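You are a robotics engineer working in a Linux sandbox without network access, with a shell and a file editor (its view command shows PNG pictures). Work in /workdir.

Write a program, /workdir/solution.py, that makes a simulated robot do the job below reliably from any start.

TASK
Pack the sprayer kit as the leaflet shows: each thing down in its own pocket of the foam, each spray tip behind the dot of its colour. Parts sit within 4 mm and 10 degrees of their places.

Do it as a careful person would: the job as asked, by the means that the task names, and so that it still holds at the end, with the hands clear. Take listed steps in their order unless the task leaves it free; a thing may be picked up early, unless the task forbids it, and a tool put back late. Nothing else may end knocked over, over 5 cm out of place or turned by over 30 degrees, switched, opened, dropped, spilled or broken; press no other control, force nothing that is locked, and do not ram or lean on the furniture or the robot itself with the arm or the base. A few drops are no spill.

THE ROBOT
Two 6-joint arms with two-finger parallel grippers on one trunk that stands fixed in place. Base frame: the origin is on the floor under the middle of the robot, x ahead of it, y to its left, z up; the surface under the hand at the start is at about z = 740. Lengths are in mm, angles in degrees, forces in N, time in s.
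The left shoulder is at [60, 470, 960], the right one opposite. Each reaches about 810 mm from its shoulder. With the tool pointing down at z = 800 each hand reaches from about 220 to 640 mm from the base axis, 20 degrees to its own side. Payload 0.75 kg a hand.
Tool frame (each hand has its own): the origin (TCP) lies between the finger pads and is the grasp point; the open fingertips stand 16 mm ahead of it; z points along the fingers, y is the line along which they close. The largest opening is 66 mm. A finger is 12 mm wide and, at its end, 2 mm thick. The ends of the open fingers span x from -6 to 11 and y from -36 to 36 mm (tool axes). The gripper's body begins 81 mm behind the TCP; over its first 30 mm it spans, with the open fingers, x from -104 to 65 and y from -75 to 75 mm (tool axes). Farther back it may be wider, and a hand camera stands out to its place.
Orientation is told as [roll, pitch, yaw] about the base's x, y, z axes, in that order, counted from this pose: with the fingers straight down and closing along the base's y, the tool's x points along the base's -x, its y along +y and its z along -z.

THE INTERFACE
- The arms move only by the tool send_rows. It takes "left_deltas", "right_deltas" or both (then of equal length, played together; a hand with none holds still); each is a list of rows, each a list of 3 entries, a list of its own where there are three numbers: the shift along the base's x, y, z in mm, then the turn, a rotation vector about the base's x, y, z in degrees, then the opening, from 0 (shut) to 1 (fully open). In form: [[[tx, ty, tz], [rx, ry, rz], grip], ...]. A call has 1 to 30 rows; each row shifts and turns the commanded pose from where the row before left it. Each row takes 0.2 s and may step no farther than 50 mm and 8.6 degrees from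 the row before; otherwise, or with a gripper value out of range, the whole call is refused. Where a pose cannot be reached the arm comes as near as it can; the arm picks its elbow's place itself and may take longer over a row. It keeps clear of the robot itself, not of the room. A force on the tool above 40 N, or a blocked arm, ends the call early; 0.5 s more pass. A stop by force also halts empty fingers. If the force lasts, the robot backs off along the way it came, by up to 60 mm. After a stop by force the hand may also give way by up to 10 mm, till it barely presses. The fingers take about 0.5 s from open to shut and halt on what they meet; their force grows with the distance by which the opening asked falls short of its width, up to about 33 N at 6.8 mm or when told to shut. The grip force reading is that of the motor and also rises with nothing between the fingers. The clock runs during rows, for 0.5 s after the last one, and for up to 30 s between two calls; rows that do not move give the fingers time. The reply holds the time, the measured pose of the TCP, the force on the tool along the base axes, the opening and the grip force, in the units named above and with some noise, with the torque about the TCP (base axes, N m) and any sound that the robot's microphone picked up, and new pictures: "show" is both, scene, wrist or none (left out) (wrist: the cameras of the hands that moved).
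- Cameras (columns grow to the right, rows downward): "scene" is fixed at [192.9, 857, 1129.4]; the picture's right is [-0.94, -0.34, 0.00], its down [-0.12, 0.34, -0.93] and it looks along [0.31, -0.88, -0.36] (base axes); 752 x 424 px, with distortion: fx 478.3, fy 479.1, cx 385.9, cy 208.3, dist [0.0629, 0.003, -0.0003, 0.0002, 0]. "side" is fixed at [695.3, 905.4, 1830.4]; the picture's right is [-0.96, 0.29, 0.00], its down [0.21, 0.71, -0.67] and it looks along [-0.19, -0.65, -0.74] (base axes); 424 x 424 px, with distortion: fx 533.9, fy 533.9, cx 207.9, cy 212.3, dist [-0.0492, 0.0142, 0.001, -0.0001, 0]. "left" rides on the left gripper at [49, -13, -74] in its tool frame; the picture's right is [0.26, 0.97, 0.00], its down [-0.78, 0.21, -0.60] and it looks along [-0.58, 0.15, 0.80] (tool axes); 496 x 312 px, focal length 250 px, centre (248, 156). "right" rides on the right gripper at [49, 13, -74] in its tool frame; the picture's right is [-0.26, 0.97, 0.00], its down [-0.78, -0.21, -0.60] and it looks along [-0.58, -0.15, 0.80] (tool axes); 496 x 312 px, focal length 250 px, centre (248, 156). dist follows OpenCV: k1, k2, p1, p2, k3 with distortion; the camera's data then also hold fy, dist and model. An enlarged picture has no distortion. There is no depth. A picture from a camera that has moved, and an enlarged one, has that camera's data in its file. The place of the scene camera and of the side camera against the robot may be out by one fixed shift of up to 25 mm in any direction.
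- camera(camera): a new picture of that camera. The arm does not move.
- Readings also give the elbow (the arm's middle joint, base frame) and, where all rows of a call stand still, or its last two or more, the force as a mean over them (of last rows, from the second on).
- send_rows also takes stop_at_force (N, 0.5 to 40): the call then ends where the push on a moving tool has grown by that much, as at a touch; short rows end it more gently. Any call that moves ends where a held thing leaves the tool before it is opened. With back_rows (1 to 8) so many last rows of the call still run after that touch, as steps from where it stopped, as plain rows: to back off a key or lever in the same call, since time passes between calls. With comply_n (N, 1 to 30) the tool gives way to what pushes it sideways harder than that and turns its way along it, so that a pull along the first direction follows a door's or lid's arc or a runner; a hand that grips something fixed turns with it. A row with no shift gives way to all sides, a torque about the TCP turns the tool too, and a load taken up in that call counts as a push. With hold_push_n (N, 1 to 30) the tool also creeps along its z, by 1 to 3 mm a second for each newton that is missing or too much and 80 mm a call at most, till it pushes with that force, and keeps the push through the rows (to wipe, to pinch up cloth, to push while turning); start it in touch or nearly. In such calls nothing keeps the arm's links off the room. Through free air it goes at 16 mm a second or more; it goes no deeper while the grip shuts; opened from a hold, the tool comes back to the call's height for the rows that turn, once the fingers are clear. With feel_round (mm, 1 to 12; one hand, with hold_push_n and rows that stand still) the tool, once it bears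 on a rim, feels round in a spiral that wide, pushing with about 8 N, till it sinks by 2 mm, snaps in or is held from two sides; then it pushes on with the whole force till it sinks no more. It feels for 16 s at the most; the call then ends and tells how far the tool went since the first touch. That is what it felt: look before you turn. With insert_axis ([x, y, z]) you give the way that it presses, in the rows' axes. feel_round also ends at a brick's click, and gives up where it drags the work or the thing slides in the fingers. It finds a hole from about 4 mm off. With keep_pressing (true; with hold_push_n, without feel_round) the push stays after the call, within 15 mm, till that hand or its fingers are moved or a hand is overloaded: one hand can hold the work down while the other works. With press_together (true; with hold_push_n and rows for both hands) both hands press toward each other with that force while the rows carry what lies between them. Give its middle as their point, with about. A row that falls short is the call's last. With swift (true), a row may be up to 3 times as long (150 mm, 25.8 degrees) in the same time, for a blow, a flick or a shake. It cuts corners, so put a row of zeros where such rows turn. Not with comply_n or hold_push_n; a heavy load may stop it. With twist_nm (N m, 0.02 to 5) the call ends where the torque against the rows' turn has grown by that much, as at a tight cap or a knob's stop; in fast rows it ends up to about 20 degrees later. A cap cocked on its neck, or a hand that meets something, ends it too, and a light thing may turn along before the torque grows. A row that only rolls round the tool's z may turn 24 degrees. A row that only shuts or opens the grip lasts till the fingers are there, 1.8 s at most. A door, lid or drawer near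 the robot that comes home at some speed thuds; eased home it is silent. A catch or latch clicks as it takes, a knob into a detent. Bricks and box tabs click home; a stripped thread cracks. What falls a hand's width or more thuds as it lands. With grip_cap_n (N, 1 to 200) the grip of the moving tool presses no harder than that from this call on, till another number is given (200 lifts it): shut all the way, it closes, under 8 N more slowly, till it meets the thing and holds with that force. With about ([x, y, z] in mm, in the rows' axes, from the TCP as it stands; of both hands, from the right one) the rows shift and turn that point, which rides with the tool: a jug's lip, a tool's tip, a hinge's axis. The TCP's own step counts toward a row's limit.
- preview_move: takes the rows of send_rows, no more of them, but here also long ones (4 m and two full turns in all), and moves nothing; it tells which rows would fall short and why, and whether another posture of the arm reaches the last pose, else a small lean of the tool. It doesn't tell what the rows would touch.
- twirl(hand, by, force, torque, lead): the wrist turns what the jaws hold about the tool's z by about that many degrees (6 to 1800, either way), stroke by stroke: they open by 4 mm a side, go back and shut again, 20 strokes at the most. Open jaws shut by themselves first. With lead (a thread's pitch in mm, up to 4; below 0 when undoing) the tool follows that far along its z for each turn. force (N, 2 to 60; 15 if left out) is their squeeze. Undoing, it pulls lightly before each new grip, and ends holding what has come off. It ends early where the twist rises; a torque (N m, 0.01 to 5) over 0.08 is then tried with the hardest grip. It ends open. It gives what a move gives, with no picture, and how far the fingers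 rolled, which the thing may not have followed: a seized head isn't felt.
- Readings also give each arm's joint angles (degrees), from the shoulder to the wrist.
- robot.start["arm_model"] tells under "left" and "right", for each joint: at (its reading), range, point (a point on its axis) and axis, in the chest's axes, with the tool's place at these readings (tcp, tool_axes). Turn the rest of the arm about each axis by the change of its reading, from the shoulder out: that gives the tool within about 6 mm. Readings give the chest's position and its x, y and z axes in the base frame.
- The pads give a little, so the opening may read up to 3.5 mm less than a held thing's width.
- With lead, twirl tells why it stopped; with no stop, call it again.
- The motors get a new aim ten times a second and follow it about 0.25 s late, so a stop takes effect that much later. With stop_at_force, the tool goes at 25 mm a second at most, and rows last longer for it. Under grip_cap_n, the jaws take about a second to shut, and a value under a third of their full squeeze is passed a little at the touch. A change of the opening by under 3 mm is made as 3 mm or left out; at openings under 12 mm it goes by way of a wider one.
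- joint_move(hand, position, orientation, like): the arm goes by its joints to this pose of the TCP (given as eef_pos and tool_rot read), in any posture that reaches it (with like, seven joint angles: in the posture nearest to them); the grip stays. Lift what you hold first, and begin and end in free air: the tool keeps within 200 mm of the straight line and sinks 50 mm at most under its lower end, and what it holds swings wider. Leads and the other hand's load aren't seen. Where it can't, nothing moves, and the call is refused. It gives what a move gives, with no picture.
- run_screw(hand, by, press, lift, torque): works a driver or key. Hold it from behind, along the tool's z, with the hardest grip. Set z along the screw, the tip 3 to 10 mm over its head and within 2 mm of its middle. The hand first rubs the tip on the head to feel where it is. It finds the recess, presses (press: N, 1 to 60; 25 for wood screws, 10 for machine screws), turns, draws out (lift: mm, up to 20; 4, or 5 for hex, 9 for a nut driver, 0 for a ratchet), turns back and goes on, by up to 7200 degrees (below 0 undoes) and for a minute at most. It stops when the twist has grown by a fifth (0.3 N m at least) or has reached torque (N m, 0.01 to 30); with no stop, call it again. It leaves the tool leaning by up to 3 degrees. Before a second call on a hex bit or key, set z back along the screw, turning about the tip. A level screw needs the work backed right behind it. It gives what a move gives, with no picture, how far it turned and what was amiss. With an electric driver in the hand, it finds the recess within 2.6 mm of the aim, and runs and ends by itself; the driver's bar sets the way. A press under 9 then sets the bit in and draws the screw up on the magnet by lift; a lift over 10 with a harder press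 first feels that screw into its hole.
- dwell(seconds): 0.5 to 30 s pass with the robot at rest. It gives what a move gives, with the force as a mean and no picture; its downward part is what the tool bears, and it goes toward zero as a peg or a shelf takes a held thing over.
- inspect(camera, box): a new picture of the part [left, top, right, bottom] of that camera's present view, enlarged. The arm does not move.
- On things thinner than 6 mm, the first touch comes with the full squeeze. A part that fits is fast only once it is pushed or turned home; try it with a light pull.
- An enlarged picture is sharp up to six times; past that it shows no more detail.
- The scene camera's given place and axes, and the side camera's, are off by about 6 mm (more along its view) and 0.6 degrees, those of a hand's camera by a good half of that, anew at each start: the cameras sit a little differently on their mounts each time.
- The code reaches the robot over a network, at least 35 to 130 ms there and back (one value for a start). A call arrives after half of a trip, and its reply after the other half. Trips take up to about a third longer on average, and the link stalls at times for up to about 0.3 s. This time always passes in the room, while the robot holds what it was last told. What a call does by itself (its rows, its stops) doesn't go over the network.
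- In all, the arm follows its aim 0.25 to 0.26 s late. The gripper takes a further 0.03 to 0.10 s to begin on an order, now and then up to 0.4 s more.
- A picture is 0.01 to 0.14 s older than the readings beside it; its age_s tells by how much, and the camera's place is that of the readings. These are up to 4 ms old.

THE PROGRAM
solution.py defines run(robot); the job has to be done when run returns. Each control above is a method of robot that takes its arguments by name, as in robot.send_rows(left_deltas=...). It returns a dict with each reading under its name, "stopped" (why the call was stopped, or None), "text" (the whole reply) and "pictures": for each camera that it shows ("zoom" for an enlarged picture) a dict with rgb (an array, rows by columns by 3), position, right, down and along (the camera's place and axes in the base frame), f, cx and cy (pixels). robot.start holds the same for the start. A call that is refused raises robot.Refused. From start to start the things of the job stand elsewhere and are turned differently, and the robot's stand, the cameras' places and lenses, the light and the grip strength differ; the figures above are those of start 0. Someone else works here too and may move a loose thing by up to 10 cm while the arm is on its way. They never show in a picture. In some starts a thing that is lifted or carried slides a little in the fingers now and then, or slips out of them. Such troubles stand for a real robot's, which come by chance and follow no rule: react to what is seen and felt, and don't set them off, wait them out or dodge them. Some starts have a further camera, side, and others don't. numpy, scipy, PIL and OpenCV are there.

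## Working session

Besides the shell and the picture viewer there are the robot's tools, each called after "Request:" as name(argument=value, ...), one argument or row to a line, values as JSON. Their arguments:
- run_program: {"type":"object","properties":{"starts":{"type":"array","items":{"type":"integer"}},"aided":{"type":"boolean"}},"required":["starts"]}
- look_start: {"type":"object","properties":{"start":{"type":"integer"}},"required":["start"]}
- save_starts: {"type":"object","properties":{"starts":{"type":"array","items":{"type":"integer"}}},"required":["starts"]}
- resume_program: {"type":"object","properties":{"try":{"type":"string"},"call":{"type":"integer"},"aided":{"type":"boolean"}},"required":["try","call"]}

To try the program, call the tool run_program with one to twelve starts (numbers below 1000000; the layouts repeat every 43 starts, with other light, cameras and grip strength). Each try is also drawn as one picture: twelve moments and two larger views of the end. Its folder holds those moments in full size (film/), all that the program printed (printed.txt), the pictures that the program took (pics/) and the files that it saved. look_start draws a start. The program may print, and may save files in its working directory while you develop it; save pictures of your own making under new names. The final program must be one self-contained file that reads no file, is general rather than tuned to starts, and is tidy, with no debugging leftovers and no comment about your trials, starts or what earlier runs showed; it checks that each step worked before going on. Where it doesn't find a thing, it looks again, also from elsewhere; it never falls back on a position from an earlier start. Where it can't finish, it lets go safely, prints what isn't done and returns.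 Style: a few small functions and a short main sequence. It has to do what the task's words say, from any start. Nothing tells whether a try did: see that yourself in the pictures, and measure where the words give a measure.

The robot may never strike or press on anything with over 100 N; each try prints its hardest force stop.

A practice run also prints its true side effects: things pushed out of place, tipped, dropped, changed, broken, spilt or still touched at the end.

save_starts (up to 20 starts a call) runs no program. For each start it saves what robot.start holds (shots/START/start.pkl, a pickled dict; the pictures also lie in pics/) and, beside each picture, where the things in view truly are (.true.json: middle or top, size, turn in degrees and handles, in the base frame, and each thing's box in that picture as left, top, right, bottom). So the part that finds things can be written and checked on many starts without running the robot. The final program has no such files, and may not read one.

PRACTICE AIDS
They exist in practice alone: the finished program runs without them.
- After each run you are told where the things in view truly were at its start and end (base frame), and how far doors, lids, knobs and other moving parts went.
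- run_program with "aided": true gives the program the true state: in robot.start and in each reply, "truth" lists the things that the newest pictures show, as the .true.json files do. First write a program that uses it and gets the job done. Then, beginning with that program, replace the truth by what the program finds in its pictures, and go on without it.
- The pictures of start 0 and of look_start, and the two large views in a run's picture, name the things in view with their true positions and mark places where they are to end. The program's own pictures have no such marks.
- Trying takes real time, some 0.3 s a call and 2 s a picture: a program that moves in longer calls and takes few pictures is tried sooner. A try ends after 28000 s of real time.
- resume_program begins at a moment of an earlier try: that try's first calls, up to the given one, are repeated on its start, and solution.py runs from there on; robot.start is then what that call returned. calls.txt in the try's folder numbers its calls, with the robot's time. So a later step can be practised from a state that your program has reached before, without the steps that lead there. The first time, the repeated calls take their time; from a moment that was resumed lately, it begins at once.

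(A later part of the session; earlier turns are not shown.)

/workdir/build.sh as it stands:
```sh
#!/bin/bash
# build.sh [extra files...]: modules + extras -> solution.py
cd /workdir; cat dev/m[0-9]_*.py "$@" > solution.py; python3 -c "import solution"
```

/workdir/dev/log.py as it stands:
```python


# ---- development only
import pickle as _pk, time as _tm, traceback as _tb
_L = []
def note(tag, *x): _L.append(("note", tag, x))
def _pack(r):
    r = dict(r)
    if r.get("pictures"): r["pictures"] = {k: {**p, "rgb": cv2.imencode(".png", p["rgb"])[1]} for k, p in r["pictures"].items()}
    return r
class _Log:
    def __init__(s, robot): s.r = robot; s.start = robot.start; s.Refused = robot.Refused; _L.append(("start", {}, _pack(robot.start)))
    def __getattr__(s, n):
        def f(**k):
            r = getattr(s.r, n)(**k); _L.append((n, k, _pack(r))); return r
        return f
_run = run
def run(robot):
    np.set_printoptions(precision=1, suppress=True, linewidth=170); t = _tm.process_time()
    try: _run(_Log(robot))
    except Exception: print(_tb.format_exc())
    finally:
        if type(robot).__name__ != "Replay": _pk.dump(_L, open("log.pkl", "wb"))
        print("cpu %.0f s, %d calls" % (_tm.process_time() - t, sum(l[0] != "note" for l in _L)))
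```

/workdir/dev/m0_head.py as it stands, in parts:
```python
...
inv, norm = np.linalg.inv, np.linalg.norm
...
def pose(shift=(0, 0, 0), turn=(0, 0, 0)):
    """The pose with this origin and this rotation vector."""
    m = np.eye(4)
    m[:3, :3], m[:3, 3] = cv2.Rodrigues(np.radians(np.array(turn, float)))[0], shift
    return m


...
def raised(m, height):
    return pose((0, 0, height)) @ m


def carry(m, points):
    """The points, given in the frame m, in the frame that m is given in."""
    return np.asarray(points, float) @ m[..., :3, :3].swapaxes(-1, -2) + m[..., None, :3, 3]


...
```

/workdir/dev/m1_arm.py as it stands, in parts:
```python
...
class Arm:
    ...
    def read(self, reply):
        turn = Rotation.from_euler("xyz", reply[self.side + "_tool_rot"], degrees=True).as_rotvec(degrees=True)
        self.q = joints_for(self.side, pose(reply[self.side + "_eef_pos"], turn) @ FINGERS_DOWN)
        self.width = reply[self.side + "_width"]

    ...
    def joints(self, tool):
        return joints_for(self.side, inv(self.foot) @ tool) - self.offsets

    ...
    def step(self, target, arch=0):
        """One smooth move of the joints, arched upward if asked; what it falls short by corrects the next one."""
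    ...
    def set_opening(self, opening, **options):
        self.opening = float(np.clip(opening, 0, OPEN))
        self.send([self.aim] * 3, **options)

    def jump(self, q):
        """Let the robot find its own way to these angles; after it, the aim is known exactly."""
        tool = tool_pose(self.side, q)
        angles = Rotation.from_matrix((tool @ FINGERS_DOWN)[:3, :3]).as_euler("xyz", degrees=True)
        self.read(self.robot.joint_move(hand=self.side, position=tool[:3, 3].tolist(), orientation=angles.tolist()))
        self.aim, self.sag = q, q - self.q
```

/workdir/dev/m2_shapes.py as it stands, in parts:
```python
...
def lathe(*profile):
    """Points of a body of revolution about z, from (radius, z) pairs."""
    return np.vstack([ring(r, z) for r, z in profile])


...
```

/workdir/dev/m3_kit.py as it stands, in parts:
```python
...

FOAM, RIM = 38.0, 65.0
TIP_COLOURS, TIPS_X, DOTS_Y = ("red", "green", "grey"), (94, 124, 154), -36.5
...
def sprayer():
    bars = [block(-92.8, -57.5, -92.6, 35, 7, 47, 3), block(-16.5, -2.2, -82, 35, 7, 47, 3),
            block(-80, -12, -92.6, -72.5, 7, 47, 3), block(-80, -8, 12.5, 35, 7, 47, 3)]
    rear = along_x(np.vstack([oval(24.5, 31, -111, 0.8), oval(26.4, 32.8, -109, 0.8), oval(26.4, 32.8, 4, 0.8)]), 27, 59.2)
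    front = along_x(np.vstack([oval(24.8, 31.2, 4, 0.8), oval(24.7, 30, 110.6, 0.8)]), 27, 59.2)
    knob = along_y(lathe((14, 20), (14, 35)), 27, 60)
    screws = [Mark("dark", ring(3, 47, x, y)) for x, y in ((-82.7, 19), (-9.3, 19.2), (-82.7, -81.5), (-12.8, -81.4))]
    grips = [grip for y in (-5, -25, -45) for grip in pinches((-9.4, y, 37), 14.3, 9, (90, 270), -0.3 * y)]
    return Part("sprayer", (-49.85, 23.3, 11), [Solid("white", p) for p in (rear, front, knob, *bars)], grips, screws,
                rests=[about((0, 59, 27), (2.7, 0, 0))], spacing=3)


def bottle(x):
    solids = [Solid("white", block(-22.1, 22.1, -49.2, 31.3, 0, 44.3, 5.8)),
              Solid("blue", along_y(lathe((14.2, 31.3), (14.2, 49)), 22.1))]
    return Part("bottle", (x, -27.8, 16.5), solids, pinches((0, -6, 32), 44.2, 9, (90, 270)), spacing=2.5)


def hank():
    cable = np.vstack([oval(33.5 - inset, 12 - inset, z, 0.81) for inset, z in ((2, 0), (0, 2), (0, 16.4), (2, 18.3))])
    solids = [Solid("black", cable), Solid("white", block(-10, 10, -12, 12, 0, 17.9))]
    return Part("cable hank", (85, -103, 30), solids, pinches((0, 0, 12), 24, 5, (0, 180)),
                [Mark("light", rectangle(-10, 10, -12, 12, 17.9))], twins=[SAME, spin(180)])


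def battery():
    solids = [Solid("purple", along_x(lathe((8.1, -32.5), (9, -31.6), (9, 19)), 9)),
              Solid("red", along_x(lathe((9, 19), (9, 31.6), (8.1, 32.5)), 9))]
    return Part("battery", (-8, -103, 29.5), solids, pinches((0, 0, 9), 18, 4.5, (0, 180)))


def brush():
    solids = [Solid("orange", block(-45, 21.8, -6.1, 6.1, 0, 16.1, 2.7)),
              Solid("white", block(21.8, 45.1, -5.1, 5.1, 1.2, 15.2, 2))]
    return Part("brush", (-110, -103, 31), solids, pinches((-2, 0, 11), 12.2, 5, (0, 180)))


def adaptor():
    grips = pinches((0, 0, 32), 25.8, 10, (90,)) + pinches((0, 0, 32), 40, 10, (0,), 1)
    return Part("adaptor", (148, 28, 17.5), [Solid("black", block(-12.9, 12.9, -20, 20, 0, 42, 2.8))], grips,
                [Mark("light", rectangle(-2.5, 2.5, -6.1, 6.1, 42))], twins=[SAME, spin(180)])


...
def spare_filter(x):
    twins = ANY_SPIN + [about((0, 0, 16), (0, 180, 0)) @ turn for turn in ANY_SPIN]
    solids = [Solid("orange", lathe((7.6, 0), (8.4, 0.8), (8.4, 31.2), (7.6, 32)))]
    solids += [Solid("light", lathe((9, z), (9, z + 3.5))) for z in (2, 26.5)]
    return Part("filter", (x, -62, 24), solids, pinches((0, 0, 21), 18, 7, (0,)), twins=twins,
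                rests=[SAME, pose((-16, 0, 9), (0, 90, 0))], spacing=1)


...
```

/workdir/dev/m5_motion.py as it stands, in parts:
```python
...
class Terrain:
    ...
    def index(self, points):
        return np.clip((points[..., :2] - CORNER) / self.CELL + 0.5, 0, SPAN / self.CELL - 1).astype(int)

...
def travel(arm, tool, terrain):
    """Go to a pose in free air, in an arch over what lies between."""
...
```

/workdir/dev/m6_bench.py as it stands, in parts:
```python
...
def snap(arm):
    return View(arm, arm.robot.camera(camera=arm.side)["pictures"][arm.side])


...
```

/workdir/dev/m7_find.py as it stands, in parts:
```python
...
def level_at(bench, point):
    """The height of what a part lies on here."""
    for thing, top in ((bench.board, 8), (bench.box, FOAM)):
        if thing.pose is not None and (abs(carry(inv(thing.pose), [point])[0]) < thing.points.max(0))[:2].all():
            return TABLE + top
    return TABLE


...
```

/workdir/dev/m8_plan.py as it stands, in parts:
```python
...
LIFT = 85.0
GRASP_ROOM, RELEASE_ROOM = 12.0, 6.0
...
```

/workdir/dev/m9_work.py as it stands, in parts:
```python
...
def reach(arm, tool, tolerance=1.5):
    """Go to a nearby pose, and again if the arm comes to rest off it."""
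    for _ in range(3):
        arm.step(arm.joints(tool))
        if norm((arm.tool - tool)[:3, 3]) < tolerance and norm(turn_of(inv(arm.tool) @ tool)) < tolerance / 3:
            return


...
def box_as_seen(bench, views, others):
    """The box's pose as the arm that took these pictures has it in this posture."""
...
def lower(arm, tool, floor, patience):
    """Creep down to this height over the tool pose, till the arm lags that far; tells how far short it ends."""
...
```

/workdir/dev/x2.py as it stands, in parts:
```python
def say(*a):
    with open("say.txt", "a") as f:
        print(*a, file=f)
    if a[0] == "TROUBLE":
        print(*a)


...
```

```bash
cd /workdir && python3 - <<'E'
p='/workdir/dev/m3_kit.py'; s=open(p).read()
for a,b in (("38.0, 65.0","37.0, 64.0"),("23.3, 11)","23.3, 10)"),("-27.8, 16.5)","-27.8, 15)"),("-103, 30)","-103, 29)"),("-103, 29.5)","-103, 28)"),("-103, 31)","-103, 30)"),("28, 17.5)","28, 17)"),("30, 18)","30, 17)"),("88, 19)","88, 18)"),
            ("lathe((7.6, 0), (8.4, 0.8), (8.4, 31.2), (7.6, 32))","lathe((7.9, 0), (8.7, 0.8), (8.7, 31.2), (7.9, 32))")):
    assert s.count(a)==1,a
    s=s.replace(a,b)
open(p,'w').write(s)
E
cat > dev/x3.py <<'E'


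def put(bench, arm):
    part = arm.load
    way, terrain = part.way, bench.terrain()
    goal, level = inv(bench.box.pose) @ way.goal, level_at(bench, way.goal[:3, 3])
    depth = max(level - carry(way.goal, part.points)[:, 2].min(), 0)
    travel(arm, raised(way.goal @ inv(part.held), LIFT), terrain)
    reach(arm, raised(way.goal @ inv(part.held), depth + 16))
    view = snap(arm)
    tool = box_as_seen(bench, [view], [(view.tool @ part.held, solid) for solid in part.solids]) @ goal @ inv(part.held)
    note("zoom", part.name, view.tool @ part.held)
    if part.name in ("filter", "grey tip", "battery", "funnel", "adaptor"):
        bench.robot.inspect(camera=arm.side, box=[160, 70, 340, 250])
    a = bench.dice.uniform(0, 7)
    offset = pose((2.5 * np.cos(a), 2.5 * np.sin(a), 0))
    arm.step(arm.joints(offset @ raised(tool, depth + 7)))
    if lower(arm, offset @ tool, tool[2, 3] + depth - 3, 5) > 1.5:
        before = arm.tool
        r = arm.robot.send_rows(**{arm.side + "_deltas": [[[0, 0, 0], [0, 0, 0], 0.0]] * 3}, hold_push_n=3, feel_round=5, insert_axis=[0, 0, -1])
        arm.read(r)
        say("FEEL", part.name, depth, (tool - before)[:3, 3], (tool - arm.tool)[:3, 3], r["stopped"], r["time_s"], r["text"][r["text"].index("chest axes"):][60:400].replace("\n", " | "))
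        aim = arm.aim
    say("  short %.1f" % lower(arm, tool, tool[2, 3] + 2, 6))
    arm.set_opening(way.grip.width + RELEASE_ROOM + 4)
    arm.load, part.pose = None, bench.box.pose @ goal
    arm.step(arm.joints(raised(arm.tool, 30)))
    arm.step(arm.joints(raised(tool, LIFT)))
    say("  sag", arm.sag)
    arm.jump(arm.q + arm.sag * 0)
    say("  sag", arm.sag)


def look_at_load(bench, arm):
    pass
E
./build.sh dev/x2.py dev/x3.py dev/log.py
```

```text
(no output)
```

Request:
run_program(
  starts=[7,10],
)

```text
start 7: the program ran to its end; ended at 1203 s after 646 calls; force stops 1, the hardest at 40 N; side effects: none; picture: runs/023_start7/film.png
truly, at the start (base frame, mm): kit box middle [482.0, 4.0, 772.0], turned -94.0 degrees; cordless sprayer middle [569.0, 343.0, 764.0], turned -97.0 degrees; refill bottle middle [477.0, 276.0, 762.0], turned -95.0 degrees; refill bottle middle [357.0, 251.0, 762.0], turned 91.0 degrees; cleaning brush middle [479.0, 510.0, 748.0], turned -30.0 degrees; spare battery middle [417.0, -482.0, 749.0], turned 28.0 degrees; banded cable hank middle [411.0, 374.0, 749.0], turned -110.0 degrees; small funnel middle [583.0, -245.0, 762.0], turned -88.0 degrees; dosing cup middle [586.0, -466.0, 761.0], turned 71.0 degrees; charging adaptor middle [669.0, -246.0, 761.0], turned -154.0 degrees; spray tip middle [473.0, -257.0, 755.0], turned -105.0 degrees; spray tip middle [533.0, -341.0, 755.0], turned -85.0 degrees; spray tip middle [526.0, -262.0, 755.0], turned 12.0 degrees; spare filter middle [466.0, -346.0, 756.0], turned -46.0 degrees; spare filter middle [605.0, -405.0, 756.0], turned 46.0 degrees; kitting board middle [378.0, -310.0, 746.0], turned -90.0 degrees
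truly, at the end (base frame, mm): kit box middle [479.0, 5.0, 772.0], turned -95.0 degrees; cordless sprayer middle [504.0, 52.0, 777.0], turned -95.0 degrees; refill bottle middle [452.0, 18.0, 777.0], turned -95.0 degrees; refill bottle middle [447.0, -42.0, 777.0], turned -94.0 degrees; cleaning brush middle [386.0, 123.0, 778.0], turned -95.0 degrees; spare battery middle [377.0, 22.0, 777.0], turned -95.0 degrees; banded cable hank middle [370.0, -71.0, 778.0], turned -95.0 degrees; small funnel middle [556.0, -126.0, 780.0], turned -11.0 degrees; dosing cup middle [501.0, -100.0, 778.0], turned 118.0 degrees; charging adaptor middle [495.0, -144.0, 778.0], turned -95.0 degrees; spray tip middle [453.0, -88.0, 780.0], turned 148.0 degrees; spray tip middle [451.0, -118.0, 780.0], turned 171.0 degrees; spray tip middle [449.0, -148.0, 780.0], turned -94.0 degrees; spare filter middle [408.0, -94.0, 780.0], turned -31.0 degrees; spare filter middle [404.0, -135.0, 780.0], turned -115.0 degrees; kitting board middle [378.0, -310.0, 746.0], turned -90.0 degrees
24 rms 0.99 box [484.7   7.4] -93.9142210960644
TROUBLE the right arm was stopped: stopped in row 1 (right hand): the force on the tool passed its limit at 40 N (the readings are from after the stop); the commanded pose is now the measured one
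TROUBLE the fingers did not close properly on the funnel
TROUBLE the fingers did not close properly on the funnel
TROUBLE the fingers did not close properly on the funnel
TROUBLE the fingers did not close properly on the funnel
cpu 66 s, 647 calls

start 10: the program ran to its end; ended at 1803 s after 954 calls; force stops 0; side effects: none; picture: runs/023_start10/film.png
truly, at the start (base frame, mm): kit box middle [425.0, -27.0, 772.0], turned -89.0 degrees; cordless sprayer middle [532.0, 334.0, 764.0], turned -109.0 degrees; refill bottle middle [481.0, 273.0, 762.0], turned -108.0 degrees; refill bottle middle [280.0, 229.0, 762.0], turned -150.0 degrees; cleaning brush middle [312.0, 455.0, 748.0], turned -19.0 degrees; spare battery middle [516.0, -394.0, 749.0], turned -12.0 degrees; banded cable hank middle [365.0, 214.0, 749.0], turned 100.0 degrees; small funnel middle [422.0, -516.0, 762.0], turned 172.0 degrees; dosing cup middle [597.0, -476.0, 761.0], turned 145.0 degrees; charging adaptor middle [617.0, -273.0, 761.0], turned 19.0 degrees; spray tip middle [503.0, -333.0, 755.0], turned -96.0 degrees; spray tip middle [418.0, -366.0, 755.0], turned -169.0 degrees; spray tip middle [408.0, -318.0, 755.0], turned -104.0 degrees; spare filter middle [432.0, -239.0, 756.0], turned 6.0 degrees; spare filter middle [525.0, -253.0, 756.0], turned -79.0 degrees; kitting board middle [328.0, -360.0, 746.0], turned -90.0 degrees
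truly, at the end (base frame, mm): kit box middle [425.0, -30.0, 772.0], turned -90.0 degrees; cordless sprayer middle [447.0, 20.0, 777.0], turned -92.0 degrees; refill bottle middle [398.0, -17.0, 777.0], turned -91.0 degrees; refill bottle middle [394.0, 19.0, 820.0], turned 45.0 degrees; cleaning brush middle [321.0, 81.0, 778.0], turned -91.0 degrees; spare battery middle [321.0, -20.0, 777.0], turned -90.0 degrees; banded cable hank middle [321.0, -115.0, 782.0], turned -91.0 degrees; small funnel middle [511.0, -156.0, 780.0], turned 129.0 degrees; dosing cup middle [452.0, -133.0, 778.0], turned -101.0 degrees; charging adaptor middle [452.0, -179.0, 786.0], turned 90.0 degrees; spray tip middle [406.0, -123.0, 780.0], turned -142.0 degrees; spray tip middle [405.0, -154.0, 780.0], turned -155.0 degrees; spray tip middle [405.0, -183.0, 780.0], turned 91.0 degrees; spare filter middle [361.0, -175.0, 780.0], turned -178.0 degrees; spare filter middle [363.0, -128.0, 785.0], turned 173.0 degrees; kitting board middle [328.0, -360.0, 746.0], turned -90.0 degrees
23 rms 0.81 box [418.2 -26.3] -88.94294521931064
TROUBLE the bottle is not where it was
TROUBLE the bottle is nowhere to be seen
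TROUBLE the bottle is nowhere to be seen
TROUBLE the bottle is nowhere to be seen
TROUBLE the bottle is not where it was
TROUBLE the bottle is nowhere to be seen
TROUBLE the bottle is nowhere to be seen
TROUBLE the bottle is nowhere to be seen
TROUBLE the bottle is nowhere to be seen
cpu 112 s, 955 calls
```

```bash
cd /workdir && ls -la . dev && cat build.sh && wc -l dev/m[0-9]_*.py && cat dev/m0_head.py dev/m1_arm.py
```

```text
.:
total 104
drwxr-xr-x  8 agent agent  4096 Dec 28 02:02 .
drwxr-xr-x 22 root  root   4096 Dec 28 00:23 ..
-rwxr-xr-x  1 agent agent   156 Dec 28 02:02 build.sh
drwxr-xr-x  2 agent agent  4096 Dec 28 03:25 dev
-rw-r--r--  1 agent agent   900 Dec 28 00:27 mont.py
drwxr-xr-x  2 agent agent  4096 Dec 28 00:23 pics
drwxr-xr-x 42 agent agent  4096 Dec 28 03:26 runs
drwxr-xr-x 22 agent agent  4096 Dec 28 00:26 shots
-rw-r--r--  1 agent agent 61514 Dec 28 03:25 solution.py
drwxr-xr-x  3 agent agent  4096 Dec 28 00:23 start0
drwxr-xr-x  2 agent agent  4096 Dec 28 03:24 tmp

dev:
total 188
drwxr-xr-x 2 agent agent 4096 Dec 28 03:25 .
drwxr-xr-x 8 agent agent 4096 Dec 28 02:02 ..
-rw-r--r-- 1 agent agent 4005 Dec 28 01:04 base0.py
-rw-r--r-- 1 agent agent 4091 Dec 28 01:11 boxfit.py
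-rw-r--r-- 1 agent agent 1397 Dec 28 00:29 e1.py
-rw-r--r-- 1 agent agent 1486 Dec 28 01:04 e2.py
-rw-r--r-- 1 agent agent 2100 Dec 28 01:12 e3.py
-rw-r--r-- 1 agent agent  798 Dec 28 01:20 e4.py
-rw-r--r-- 1 agent agent  553 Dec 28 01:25 e5.py
-rw-r--r-- 1 agent agent  927 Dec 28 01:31 e6.py
-rw-r--r-- 1 agent agent 1175 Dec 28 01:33 e7.py
-rw-r--r-- 1 agent agent  529 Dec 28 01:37 e8.py
-rw-r--r-- 1 agent agent  748 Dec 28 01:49 e9.py
-rw-r--r-- 1 agent agent 5567 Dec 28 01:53 fitshape.py
-rw-r--r-- 1 agent agent  976 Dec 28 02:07 log.py
-rw-r--r-- 1 agent agent 1451 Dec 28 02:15 m0_head.py
-rw-r--r-- 1 agent agent 6524 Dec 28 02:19 m1_arm.py
-rw-r--r-- 1 agent agent 5350 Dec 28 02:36 m2_shapes.py
-rw-r--r-- 1 agent agent 7367 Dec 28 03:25 m3_kit.py
-rw-r--r-- 1 agent agent 8404 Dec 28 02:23 m4_vision.py
-rw-r--r-- 1 agent agent 3458 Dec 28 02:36 m5_motion.py
-rw-r--r-- 1 agent agent 9038 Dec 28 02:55 m6_bench.py
-rw-r--r-- 1 agent agent 2976 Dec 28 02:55 m7_find.py
-rw-r--r-- 1 agent agent 4900 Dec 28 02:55 m8_plan.py
-rw-r--r-- 1 agent agent 7924 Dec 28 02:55 m9_work.py
-rw-r--r-- 1 agent agent 1717 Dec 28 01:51 olddata.py
-rw-r--r-- 1 agent agent 3295 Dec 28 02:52 rp.py
-rw-r--r-- 1 agent agent 1206 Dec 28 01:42 t1.py
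-rw-r--r-- 1 agent agent  239 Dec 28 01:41 truth.py
-rw-r--r-- 1 agent agent 2376 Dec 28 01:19 u.py
-rw-r--r-- 1 agent agent 1003 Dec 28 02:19 v1.py
-rw-r--r-- 1 agent agent  892 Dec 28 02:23 v2.py
-rw-r--r-- 1 agent agent  576 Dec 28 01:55 v3.py
-rw-r--r-- 1 agent agent  808 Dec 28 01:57 v4.py
-rw-r--r-- 1 agent agent  624 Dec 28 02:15 x1.py
-rw-r--r-- 1 agent agent 1432 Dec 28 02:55 x2.py
-rw-r--r-- 1 agent agent 1714 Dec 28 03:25 x3.py
#!/bin/bash
# build.sh [extra files...]: modules + extras -> solution.py
cd /workdir; cat dev/m[0-9]_*.py "$@" > solution.py; python3 -c "import solution" 
   57 dev/m0_head.py
  129 dev/m1_arm.py
  114 dev/m2_shapes.py
  143 dev/m3_kit.py
  154 dev/m4_vision.py
   75 dev/m5_motion.py
  195 dev/m6_bench.py
   55 dev/m7_find.py
   99 dev/m8_plan.py
  173 dev/m9_work.py
 1194 total
"""Pack the sprayer kit as its leaflet shows. Lengths are in mm, angles in degrees."""
import functools
import itertools

import cv2
import numpy as np
from scipy.optimize import least_squares
from scipy.spatial import ConvexHull
from scipy.spatial.transform import Rotation

TABLE = 740.0
UP = np.array([0.0, 0.0, 1.0])
inv, norm = np.linalg.inv, np.linalg.norm


class Trouble(Exception):
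    """A step did not work."""


# ---------------------------------------------------------------- poses, as 4 x 4 matrices

def pose(shift=(0, 0, 0), turn=(0, 0, 0)):
    """The pose with this origin and this rotation vector."""
    m = np.eye(4)
    m[:3, :3], m[:3, 3] = cv2.Rodrigues(np.radians(np.array(turn, float)))[0], shift
    return m


def turn_of(m):
    return Rotation.from_matrix(m[..., :3, :3]).as_rotvec(degrees=True)


def spin(degrees):
    return pose(turn=(0, 0, degrees))


def about(point, turn):
    return pose(point, turn) @ pose(-np.array(point))


def raised(m, height):
    return pose((0, 0, height)) @ m


def carry(m, points):
    """The points, given in the frame m, in the frame that m is given in."""
    return np.asarray(points, float) @ m[..., :3, :3].swapaxes(-1, -2) + m[..., None, :3, 3]


def unit(v):
    return v / np.maximum(norm(v, axis=-1, keepdims=True), 1e-9)


def grid(*axes):
    """All combinations of the values on these axes."""
    return np.stack(np.meshgrid(*axes, indexing="ij"), -1).astype(float)


# ---------------------------------------------------------------- the arms

SHOULDER = {"left": np.array([60.0, 470, 960]), "right": np.array([60.0, -470, 960])}
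UPPER_ARM, FOREARM, HAND = np.array([60.0, 0, 300]), 300.0, 199.7
FINGERS_DOWN = pose(turn=(0, 180, 0))
OPEN = 66.0


def tool_pose(side, q):
    """Forward kinematics."""
    upper = pose(SHOULDER[side], (0, 0, q[0])) @ pose(turn=(0, q[1], 0))
    fore = upper @ pose(UPPER_ARM, (0, q[2], 0)) @ spin(q[3])
    return fore @ pose((0, 0, FOREARM), (0, q[4], 0)) @ pose((0, 0, HAND), (0, 0, q[5]))


def joints_for(side, tool):
    """Inverse kinematics for one pose or many; NaN where the arm is too short."""
    x, y, z = np.moveaxis(tool[..., :3, 3] - HAND * tool[..., :3, 2] - SHOULDER[side], -1, 0)
    a, crook = norm(UPPER_ARM), np.arctan2(UPPER_ARM[0], UPPER_ARM[2])
    with np.errstate(invalid="ignore"):
        bend = np.arccos((x * x + y * y + z * z - a * a - FOREARM ** 2) / (2 * a * FOREARM))
    waist = np.arctan2(y, x)
    lean = np.arctan2(np.hypot(x, y), z) - np.arctan2(FOREARM * np.sin(bend), a + FOREARM * np.cos(bend))
    c, s, cw, sw = np.cos(lean + bend), np.sin(lean + bend), np.cos(waist), np.sin(waist)
    fore = np.moveaxis(np.array([[c * cw, c * sw, -s], [-sw, cw, 0 * c], [s * cw, s * sw, c]]), (0, 1), (-2, -1))
    w = fore @ tool[..., :3, :3]
    wrist = (np.arctan2(w[..., 1, 2], w[..., 0, 2]), np.arccos(np.clip(w[..., 2, 2], -1, 1)),
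             np.arctan2(w[..., 2, 1], -w[..., 2, 0]))
    return np.degrees(np.stack([waist, lean - crook, bend + crook, *wrist], -1))


def joint_path(start, end, arch, shares):
    """Joint angles along the way; arch leans the shoulder back in between, which lifts the hand."""
    return start + np.outer(shares, end - start) + arch * np.outer(np.sin(np.pi * shares) ** 0.7, [0, -1, 0, 0, 1, 0])


def camera_pose(picture):
    axes = np.array([picture["right"], picture["down"], picture["along"]]).T
    return pose(picture["position"], Rotation.from_matrix(axes).as_rotvec(degrees=True))


class Arm:
    """One arm under closed-loop control of its joints.

    The motors' aim has to lead each joint by its sag and, while it moves, by its friction.
    The true arm differs from its readings by constant errors, which calibration finds."""

    FRICTION = np.array([0.1, 0.9, 0.44, 0.17, 0.3, 0.15])
    CLOSE_ENOUGH = np.array([0.04, 0.05, 0.06, 0.15, 0.12, 0.3])

    def __init__(self, robot, side):
        self.robot, self.side = robot, side
        self.read(robot.start)
        self.mount = inv(tool_pose(side, self.q)) @ camera_pose(robot.start["pictures"][side])
        self.set_errors(np.zeros(17))
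        self.aim, self.sag, self.opening, self.load = self.q, np.zeros(6), OPEN, None
        self.table_colour = 255 * TABLE_GREEN

    def set_errors(self, errors):
        """Six joint offsets, the shift and turn of the lens, the shift and tilt of the arm's foot."""
        self.offsets, self.lens = errors[:6], self.mount @ pose(errors[6:9], errors[9:12])
        self.foot = pose(errors[12:15]) @ about(SHOULDER[self.side], (*errors[15:], 0))

    def read(self, reply):
        turn = Rotation.from_euler("xyz", reply[self.side + "_tool_rot"], degrees=True).as_rotvec(degrees=True)
        self.q = joints_for(self.side, pose(reply[self.side + "_eef_pos"], turn) @ FINGERS_DOWN)
        self.width = reply[self.side + "_width"]

    @property
    def tool(self):
        return self.tool_at(self.q)

    def tool_at(self, q):
        return self.foot @ tool_pose(self.side, q + self.offsets)

    def joints(self, tool):
        return joints_for(self.side, inv(self.foot) @ tool) - self.offsets

    def strain(self, tool):
        """A cost that rises toward the joints' limits and the singular postures."""
        low, high = np.array([-120, -70, 32, -110, 8, -170]), np.array([120, 66, 168, 110, 118, 170])
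        q = self.joints(tool)
        room = np.nan_to_num(np.minimum(q - low, high - q), nan=-99)
        return (np.maximum(1 - room / [10, 10, 25, 40, 25, 15], 0) ** 2 * 5 + 1000 * (room < 0)).sum(-1)

    def send(self, aims, **options):
        """Play these motor aims, one row each unless the step is too long for one."""
        rows, last = [], tool_pose(self.side, self.aim)
        for aim in aims:
            this = tool_pose(self.side, aim)
            shift, turn = (this - last)[:3, 3], turn_of(this @ inv(last))
            n = int(max(norm(shift) / 48, norm(turn) / 8.4)) + 1
            rows += [[(shift / n).tolist(), (turn / n).round(6).tolist(), self.opening / OPEN]] * n
            last = this
        for first in range(0, len(rows), 30):
            reply = self.robot.send_rows(**{self.side + "_deltas": rows[first:first + 30]}, **options)
            self.read(reply)
            if reply["stopped"]:
                self.aim = self.q
                raise Trouble(f"the {self.side} arm was stopped: {reply['stopped']}")
        self.aim = aims[-1]

    def step(self, target, arch=0):
        """One smooth move of the joints, arched upward if asked; what it falls short by corrects the next one."""
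        way = target - self.q
        push = np.sign(way) * (abs(way) > self.CLOSE_ENOUGH)
        n = int(np.sqrt(np.max(abs(way) * [1, 1, 1, 0.6, 0.6, 0.4]) + 2 * arch) * 2.5) + 1
        shares = 0.5 - 0.5 * np.cos(np.minimum(np.arange(1, n + 2) / n, 1) * np.pi)
        self.send(joint_path(self.q, target, arch, shares) + self.sag + push * self.FRICTION)
        self.sag = self.sag + (target - self.q) * np.where(abs(way) > 2, 1, 0.4 * abs(push))

    def nudge(self, shift, rows=1):
        """Shift the aim without turning it, which is the arm's steadiest small move."""
        shift = (tool_pose(self.side, self.joints(pose(shift) @ self.tool)) - tool_pose(self.side, self.q))[:3, 3]
        aim = tool_pose(self.side, self.aim)
        self.send([joints_for(self.side, pose(shift * share) @ aim) for share in np.arange(1, rows + 1) / rows])

    def set_opening(self, opening, **options):
        self.opening = float(np.clip(opening, 0, OPEN))
        self.send([self.aim] * 3, **options)

    def jump(self, q):
        """Let the robot find its own way to these angles; after it, the aim is known exactly."""
        tool = tool_pose(self.side, q)
        angles = Rotation.from_matrix((tool @ FINGERS_DOWN)[:3, :3]).as_euler("xyz", degrees=True)
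        self.read(self.robot.joint_move(hand=self.side, position=tool[:3, 3].tolist(), orientation=angles.tolist()))
        self.aim, self.sag = q, q - self.q
```

```bash
cd /workdir && cat dev/m2_shapes.py dev/m3_kit.py
```

```text
# ---------------------------------------------------------------- shapes

# Weights on red, green and blue whose sum drops from a thing of that colour to what lies around it.
CONTRAST = {"red": (1, -1, 0), "orange": (1, -0.3, -0.7), "yellow": (0.8, 0.2, -1), "green": (0, 0.9, -1.5),
            "blue": (-0.6, -0.4, 1), "purple": (0.5, -1, 0.5), "white": (0.9, -0.8, 0.5), "grey": (0.9, -1, 0.5),
            "black": (0.4, -1.2, 0.3), "light": (0.33, 0.34, 0.33), "dark": (-0.33, -0.34, -0.33)}
# Hue, its tolerance, and the ranges of saturation and value, with the table's green taken as TABLE_GREEN.
TABLE_GREEN = np.array([72, 108, 86], np.float32) / 255
SHADES = {"table": (143, 22, 0.18, 0.55, 0.1, 0.8), "red": (-3, 17, 0.4, 1, 0.15, 9), "orange": (28, 13, 0.42, 1, 0.3, 9),
          "yellow": (54, 12, 0.5, 1, 0.25, 9), "green": (117, 18, 0.44, 1, 0.15, 9), "blue": (207, 25, 0.3, 1, 0.12, 9),
          "purple": (270, 32, 0.18, 1, 0.2, 9), "white": (0, 180, 0, 0.18, 0.5, 9), "grey": (0, 180, 0, 0.17, 0.24, 0.8),
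          "black": (0, 180, 0, 0.22, 0, 0.36), "foam": (0, 180, 0, 0.2, 0.08, 0.55)}


class Solid:
    """A convex body of one colour."""

    def __init__(self, colour, points):
        hull = ConvexHull(points)
        self.colour, self.points = colour, hull.points[hull.vertices]
        self.planes, self.facets = np.unique(hull.equations.round(4), axis=0), hull.points[hull.simplices]
        self.cloud = np.vstack([self.points, self.skin(np.ptp(self.points, axis=0).max() / 12)])

    def entry(self, eye, points, margin=0.0):
        """Where the rays from the eye (0) through the points (1) enter the body; infinite if they miss it."""
        rate = (points - eye) @ self.planes[:, :3].T
        with np.errstate(divide="ignore", invalid="ignore"):
            t = (margin - self.planes[:, 3] - self.planes[:, :3] @ eye) / rate
        enter, leave = np.where(rate < 0, t, 0).max(1), np.where(rate >= 0, t, np.inf).min(1)
        return np.where(enter < leave, enter, np.inf)

    def skin(self, spacing):
        """Points all over the surface, about this far apart."""
        n = int(norm(self.facets - np.roll(self.facets, 1, 1), axis=2).max() / spacing) + 2
        shares = np.array([(a, b, n - a - b) for a in range(n + 1) for b in range(n + 1 - a)]) / n
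        points = np.vstack([self.points, *(shares @ self.facets)])
        return points[np.unique((points / spacing).round(), axis=0, return_index=True)[1]]


class Mark:
    """The outline of a flat patch, anticlockwise as seen from the side that it faces."""

    def __init__(self, colour, points, facing=UP):
        self.colour, self.points, self.facing = colour, np.array(points, float), np.array(facing, float)


def ring(radius, z, x=0.0, y=0.0, n=40):
    a = np.arange(n) * 2 * np.pi / n
    return np.c_[x + radius * np.cos(a), y + radius * np.sin(a), np.full(n, z)]


def lathe(*profile):
    """Points of a body of revolution about z, from (radius, z) pairs."""
    return np.vstack([ring(r, z) for r, z in profile])


def rectangle(x0, x1, y0, y1, z):
    return np.array([(x0, y0, z), (x1, y0, z), (x1, y1, z), (x0, y1, z)], float)


def block(x0, x1, y0, y1, z0, z1, round_by=0.0):
    """Points of a box with rounded edges."""
    low, high = np.array([x0, y0, z0]) + round_by, np.array([x1, y1, z1]) - round_by
    ways = unit(np.array(list(itertools.product((1e-6, 1), repeat=3))[1:]))
    return np.vstack([np.where(np.array(s) > 0, high, low) + round_by * ways * s
                      for s in itertools.product((-1, 1), repeat=3)])


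def oval(a, b, z, power):
    """Between an ellipse (power 1) and a rectangle (power 0)."""
    circle = ring(1, 0, n=32)
    return np.sign(circle) * abs(circle) ** power * [a, b, 0] + [0, 0, z]


def along_x(points, z, y=0.0):
    """Lay a shape down so that its z axis runs along x."""
    return carry(pose((0, y, z), (0, 90, 0)), points)


def along_y(points, z, x=0.0):
    return carry(pose((x, 0, z), (-90, 0, 0)), points)


def sample(outline, spacing):
    """Points along a closed outline, and its direction at each."""
    edges = np.roll(outline, -1, 0) - outline
    lengths = norm(edges, axis=1)
    ends = np.cumsum(lengths)
    at = np.arange(spacing / 2, ends[-1], min(spacing, ends[-1] / 10))
    i = np.searchsorted(ends, at)
    return outline[i] + edges[i] * (1 - (ends[i] - at) / lengths[i])[:, None], unit(edges[i])


FINGERTIP = 16.5
FINGER = Solid("black", np.vstack([rectangle(-w, w, inner, outer, z) for w, inner, outer, z in (
    (6, 0, 2.5, FINGERTIP), (24, 2.5, 21, -40), (28, 3, 24, -50), (20, 3, 25, -81))]))
FINGER_SKIN = FINGER.skin(6)
HAND_SKIN = np.vstack([Solid("black", points).skin(16) for points in (
    block(-17, 17, -75, 75, -100, -81), block(-45, 32, -32, 32, -135, -100), block(25, 65, -28, 28, -100, -72),
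    np.vstack([rectangle(-104, -45, -21, 21, -105), rectangle(-124, -45, -21, 21, -145)]),
    block(-28, 28, -28, 28, -230, -135))])


def fingers(tool, opening):
    """The two fingers, as (pose, solid) pairs."""
    return [(tool @ spin(a) @ pose((0, opening / 2, 0)), FINGER) for a in (0, 180)]



def finger_skin(opening):
    """Points all over both fingers, in the tool's frame; for one opening or many."""
    one = FINGER_SKIN + np.multiply.outer(opening, [[0, 0.5, 0]])
    return np.concatenate([one, one * [1, -1, 1]], -2)

# ---------------------------------------------------------------- the kit

FOAM, RIM = 37.0, 64.0
TIP_COLOURS, TIPS_X, DOTS_Y = ("red", "green", "grey"), (94, 124, 154), -36.5
SAME = np.eye(4)
ANY_SPIN = [spin(a) for a in range(0, 360, 15)]


class Thing:
    """Something rigid, with its origin under its middle. Its pose is None until it is found."""

    def __init__(self, name, solids, marks=(), spacing=1.5):
        self.name, self.solids, self.marks, self.spacing = name, list(solids), list(marks), spacing
        self.points = np.vstack([solid.points for solid in solids])
        self.middle = (self.points.min(0) + self.points.max(0)) / 2
        self.radius = norm(self.points - self.middle, axis=1).max()
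        self.pose, self.rests = None, [SAME]

    @property
    def place(self):
        return carry(self.pose, [self.middle])[0]


class Grip:
    """A pose of the tool in a part's frame, the part's width there, and how unwelcome it is."""

    def __init__(self, tool, width, cost):
        self.tool, self.width, self.cost = tool, width, cost


def pinches(point, width, depth, yaws, cost=0.0):
    """Grips that close on this point at every pitch; the fingertips end depth below it."""
    grips = []
    for yaw, pitch in itertools.product(yaws, range(-50, 51, 5)):
        bite = max((depth - 6 * abs(np.sin(np.radians(pitch)))) / np.cos(np.radians(pitch)), 1.5)
        tool = pose(point) @ spin(yaw) @ pose(turn=(0, 180 + pitch, 0)) @ pose((0, 0, bite - FINGERTIP))
        grips.append(Grip(tool, width, cost + (pitch / 20) ** 2))
    return grips


class Part(Thing):
    """seat is its place in the box, twins the turns that leave it the same, rests the ways it can lie."""

    def __init__(self, name, seat, solids, grips, marks=(), twins=(SAME,), rests=(SAME,), squeeze=200, spacing=1.5):
        super().__init__(name, solids, marks, spacing)
        self.seat, self.grips, self.squeeze = pose(seat), grips, squeeze
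        self.twins, self.rests = np.array(twins), list(rests)
        self.skin = np.vstack([solid.skin(8) for solid in solids])


def sprayer():
    bars = [block(-92.8, -57.5, -92.6, 35, 7, 47, 3), block(-16.5, -2.2, -82, 35, 7, 47, 3),
            block(-80, -12, -92.6, -72.5, 7, 47, 3), block(-80, -8, 12.5, 35, 7, 47, 3)]
    rear = along_x(np.vstack([oval(24.5, 31, -111, 0.8), oval(26.4, 32.8, -109, 0.8), oval(26.4, 32.8, 4, 0.8)]), 27, 59.2)
    front = along_x(np.vstack([oval(24.8, 31.2, 4, 0.8), oval(24.7, 30, 110.6, 0.8)]), 27, 59.2)
    knob = along_y(lathe((14, 20), (14, 35)), 27, 60)
    screws = [Mark("dark", ring(3, 47, x, y)) for x, y in ((-82.7, 19), (-9.3, 19.2), (-82.7, -81.5), (-12.8, -81.4))]
    grips = [grip for y in (-5, -25, -45) for grip in pinches((-9.4, y, 37), 14.3, 9, (90, 270), -0.3 * y)]
    return Part("sprayer", (-49.85, 23.3, 10), [Solid("white", p) for p in (rear, front, knob, *bars)], grips, screws,
                rests=[about((0, 59, 27), (2.7, 0, 0))], spacing=3)


def bottle(x):
    solids = [Solid("white", block(-22.1, 22.1, -49.2, 31.3, 0, 44.3, 5.8)),
              Solid("blue", along_y(lathe((14.2, 31.3), (14.2, 49)), 22.1))]
    return Part("bottle", (x, -27.8, 15), solids, pinches((0, -6, 32), 44.2, 9, (90, 270)), spacing=2.5)


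def hank():
    cable = np.vstack([oval(33.5 - inset, 12 - inset, z, 0.81) for inset, z in ((2, 0), (0, 2), (0, 16.4), (2, 18.3))])
    solids = [Solid("black", cable), Solid("white", block(-10, 10, -12, 12, 0, 17.9))]
    return Part("cable hank", (85, -103, 29), solids, pinches((0, 0, 12), 24, 5, (0, 180)),
                [Mark("light", rectangle(-10, 10, -12, 12, 17.9))], twins=[SAME, spin(180)])


def battery():
    solids = [Solid("purple", along_x(lathe((8.1, -32.5), (9, -31.6), (9, 19)), 9)),
              Solid("red", along_x(lathe((9, 19), (9, 31.6), (8.1, 32.5)), 9))]
    return Part("battery", (-8, -103, 28), solids, pinches((0, 0, 9), 18, 4.5, (0, 180)))


def brush():
    solids = [Solid("orange", block(-45, 21.8, -6.1, 6.1, 0, 16.1, 2.7)),
              Solid("white", block(21.8, 45.1, -5.1, 5.1, 1.2, 15.2, 2))]
    return Part("brush", (-110, -103, 30), solids, pinches((-2, 0, 11), 12.2, 5, (0, 180)))


def adaptor():
    grips = pinches((0, 0, 32), 25.8, 10, (90,)) + pinches((0, 0, 32), 40, 10, (0,), 1)
    return Part("adaptor", (148, 28, 17), [Solid("black", block(-12.9, 12.9, -20, 20, 0, 42, 2.8))], grips,
                [Mark("light", rectangle(-2.5, 2.5, -6.1, 6.1, 42))], twins=[SAME, spin(180)])


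def cup():
    return Part("cup", (102, 30, 17), [Solid("blue", lathe((18.5, 0), (18.5, 42)))], pinches((0, 0, 31), 37, 9, (0,)),
                [Mark("dark", ring(16.9, 42))], twins=ANY_SPIN, squeeze=12)


def funnel():
    solids = [Solid("yellow", lathe((25, 0), (25, 9.8), (6, 26))), Solid("yellow", lathe((6, 26), (5, 44)))]
    return Part("funnel", (125, 88, 18), solids, pinches((0, 0, 36), 11, 7, (0,)),
                [Mark("dark", ring(3.8, 44))], twins=ANY_SPIN, squeeze=15)


def tip(colour, x):
    return Part(f"{colour} tip", (x, -18, 24.5), [Solid(colour, lathe((8.95, 0), (8.95, 23.7), (5, 30.7)))],
                pinches((0, 0, 19), 17.9, 6, (0,)), [Mark("light", ring(5, 30.7)), Mark("dark", ring(1.55, 30.7))],
                twins=ANY_SPIN, rests=[SAME, pose((-15, 0, 9), (0, 90, 0))], spacing=1)


def spare_filter(x):
    twins = ANY_SPIN + [about((0, 0, 16), (0, 180, 0)) @ turn for turn in ANY_SPIN]
    solids = [Solid("orange", lathe((7.9, 0), (8.7, 0.8), (8.7, 31.2), (7.9, 32)))]
    solids += [Solid("light", lathe((9, z), (9, z + 3.5))) for z in (2, 26.5)]
    return Part("filter", (x, -62, 24), solids, pinches((0, 0, 21), 18, 7, (0,)), twins=twins,
                rests=[SAME, pose((-16, 0, 9), (0, 90, 0))], spacing=1)


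def kit_box():
    """The box in its own frame: x runs to the right as the leaflet shows it, y to the sprayer's side."""
    outlines = [[(-163.1, 49.1), (-144.3, 49.1), (-144.3, -70.3), (-50.5, -70.3), (-50.5, 49.1), (-6.3, 49.1),
                 (-6.3, 37.2), (26.3, 37.2), (26.3, 49.1), (63.4, 49.1), (63.4, 116.9), (-163.1, 116.9)]]
    outlines += [[(x - 23, -78), (x + 23, -78), (x + 23, 4), (x + 15.3, 4), (x + 15.3, 22.4), (x - 15.3, 22.4),
                  (x - 15.3, 4), (x - 23, 4)] for x in (-12, 50)]
    pockets = [np.c_[outline, np.full(len(outline), FOAM)] for outline in outlines]
    pockets += [rectangle(x - a, x + a, y - b, y + b, FOAM) for x, y, a, b in (
        (-110, -103, 46, 7), (-8, -103, 33.5, 10), (85, -103, 35, 13), (148, 28, 14, 21), (0, 0, 176, 130.9))]
    pockets += [ring(r, FOAM, x, y) for x, y, r in (
        (125, 88, 25.95), (102, 30, 19.45), (94, -18, 9.82), (124, -18, 9.82), (154, -18, 9.82),
        (105, -62, 9.82), (145, -62, 9.82))]
    walls = [block(-179, -176, -134, 134, 0, RIM), block(176, 179, -134, 134, 0, RIM),
             block(-179, 179, -134, -131, 0, RIM), block(-179, 179, 131, 134, 0, RIM)]
    marks = [Mark("dark", pocket) for pocket in pockets] + [Mark("light", rectangle(-179, 179, -134, 134, RIM))]
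    solids = [Solid("foam", block(-176, 176, -131, 131, 0, FOAM))] + [Solid(None, wall) for wall in walls]
    box = Thing("box", solids, marks, spacing=4)
    box.pockets = [p for p in pockets if np.ptp(p[:, 0]) < 300]
    return box


def board():
    return Thing("board", [Solid("grey", block(-110, 110, -52.5, 52.5, 0, 8))], spacing=4)
```

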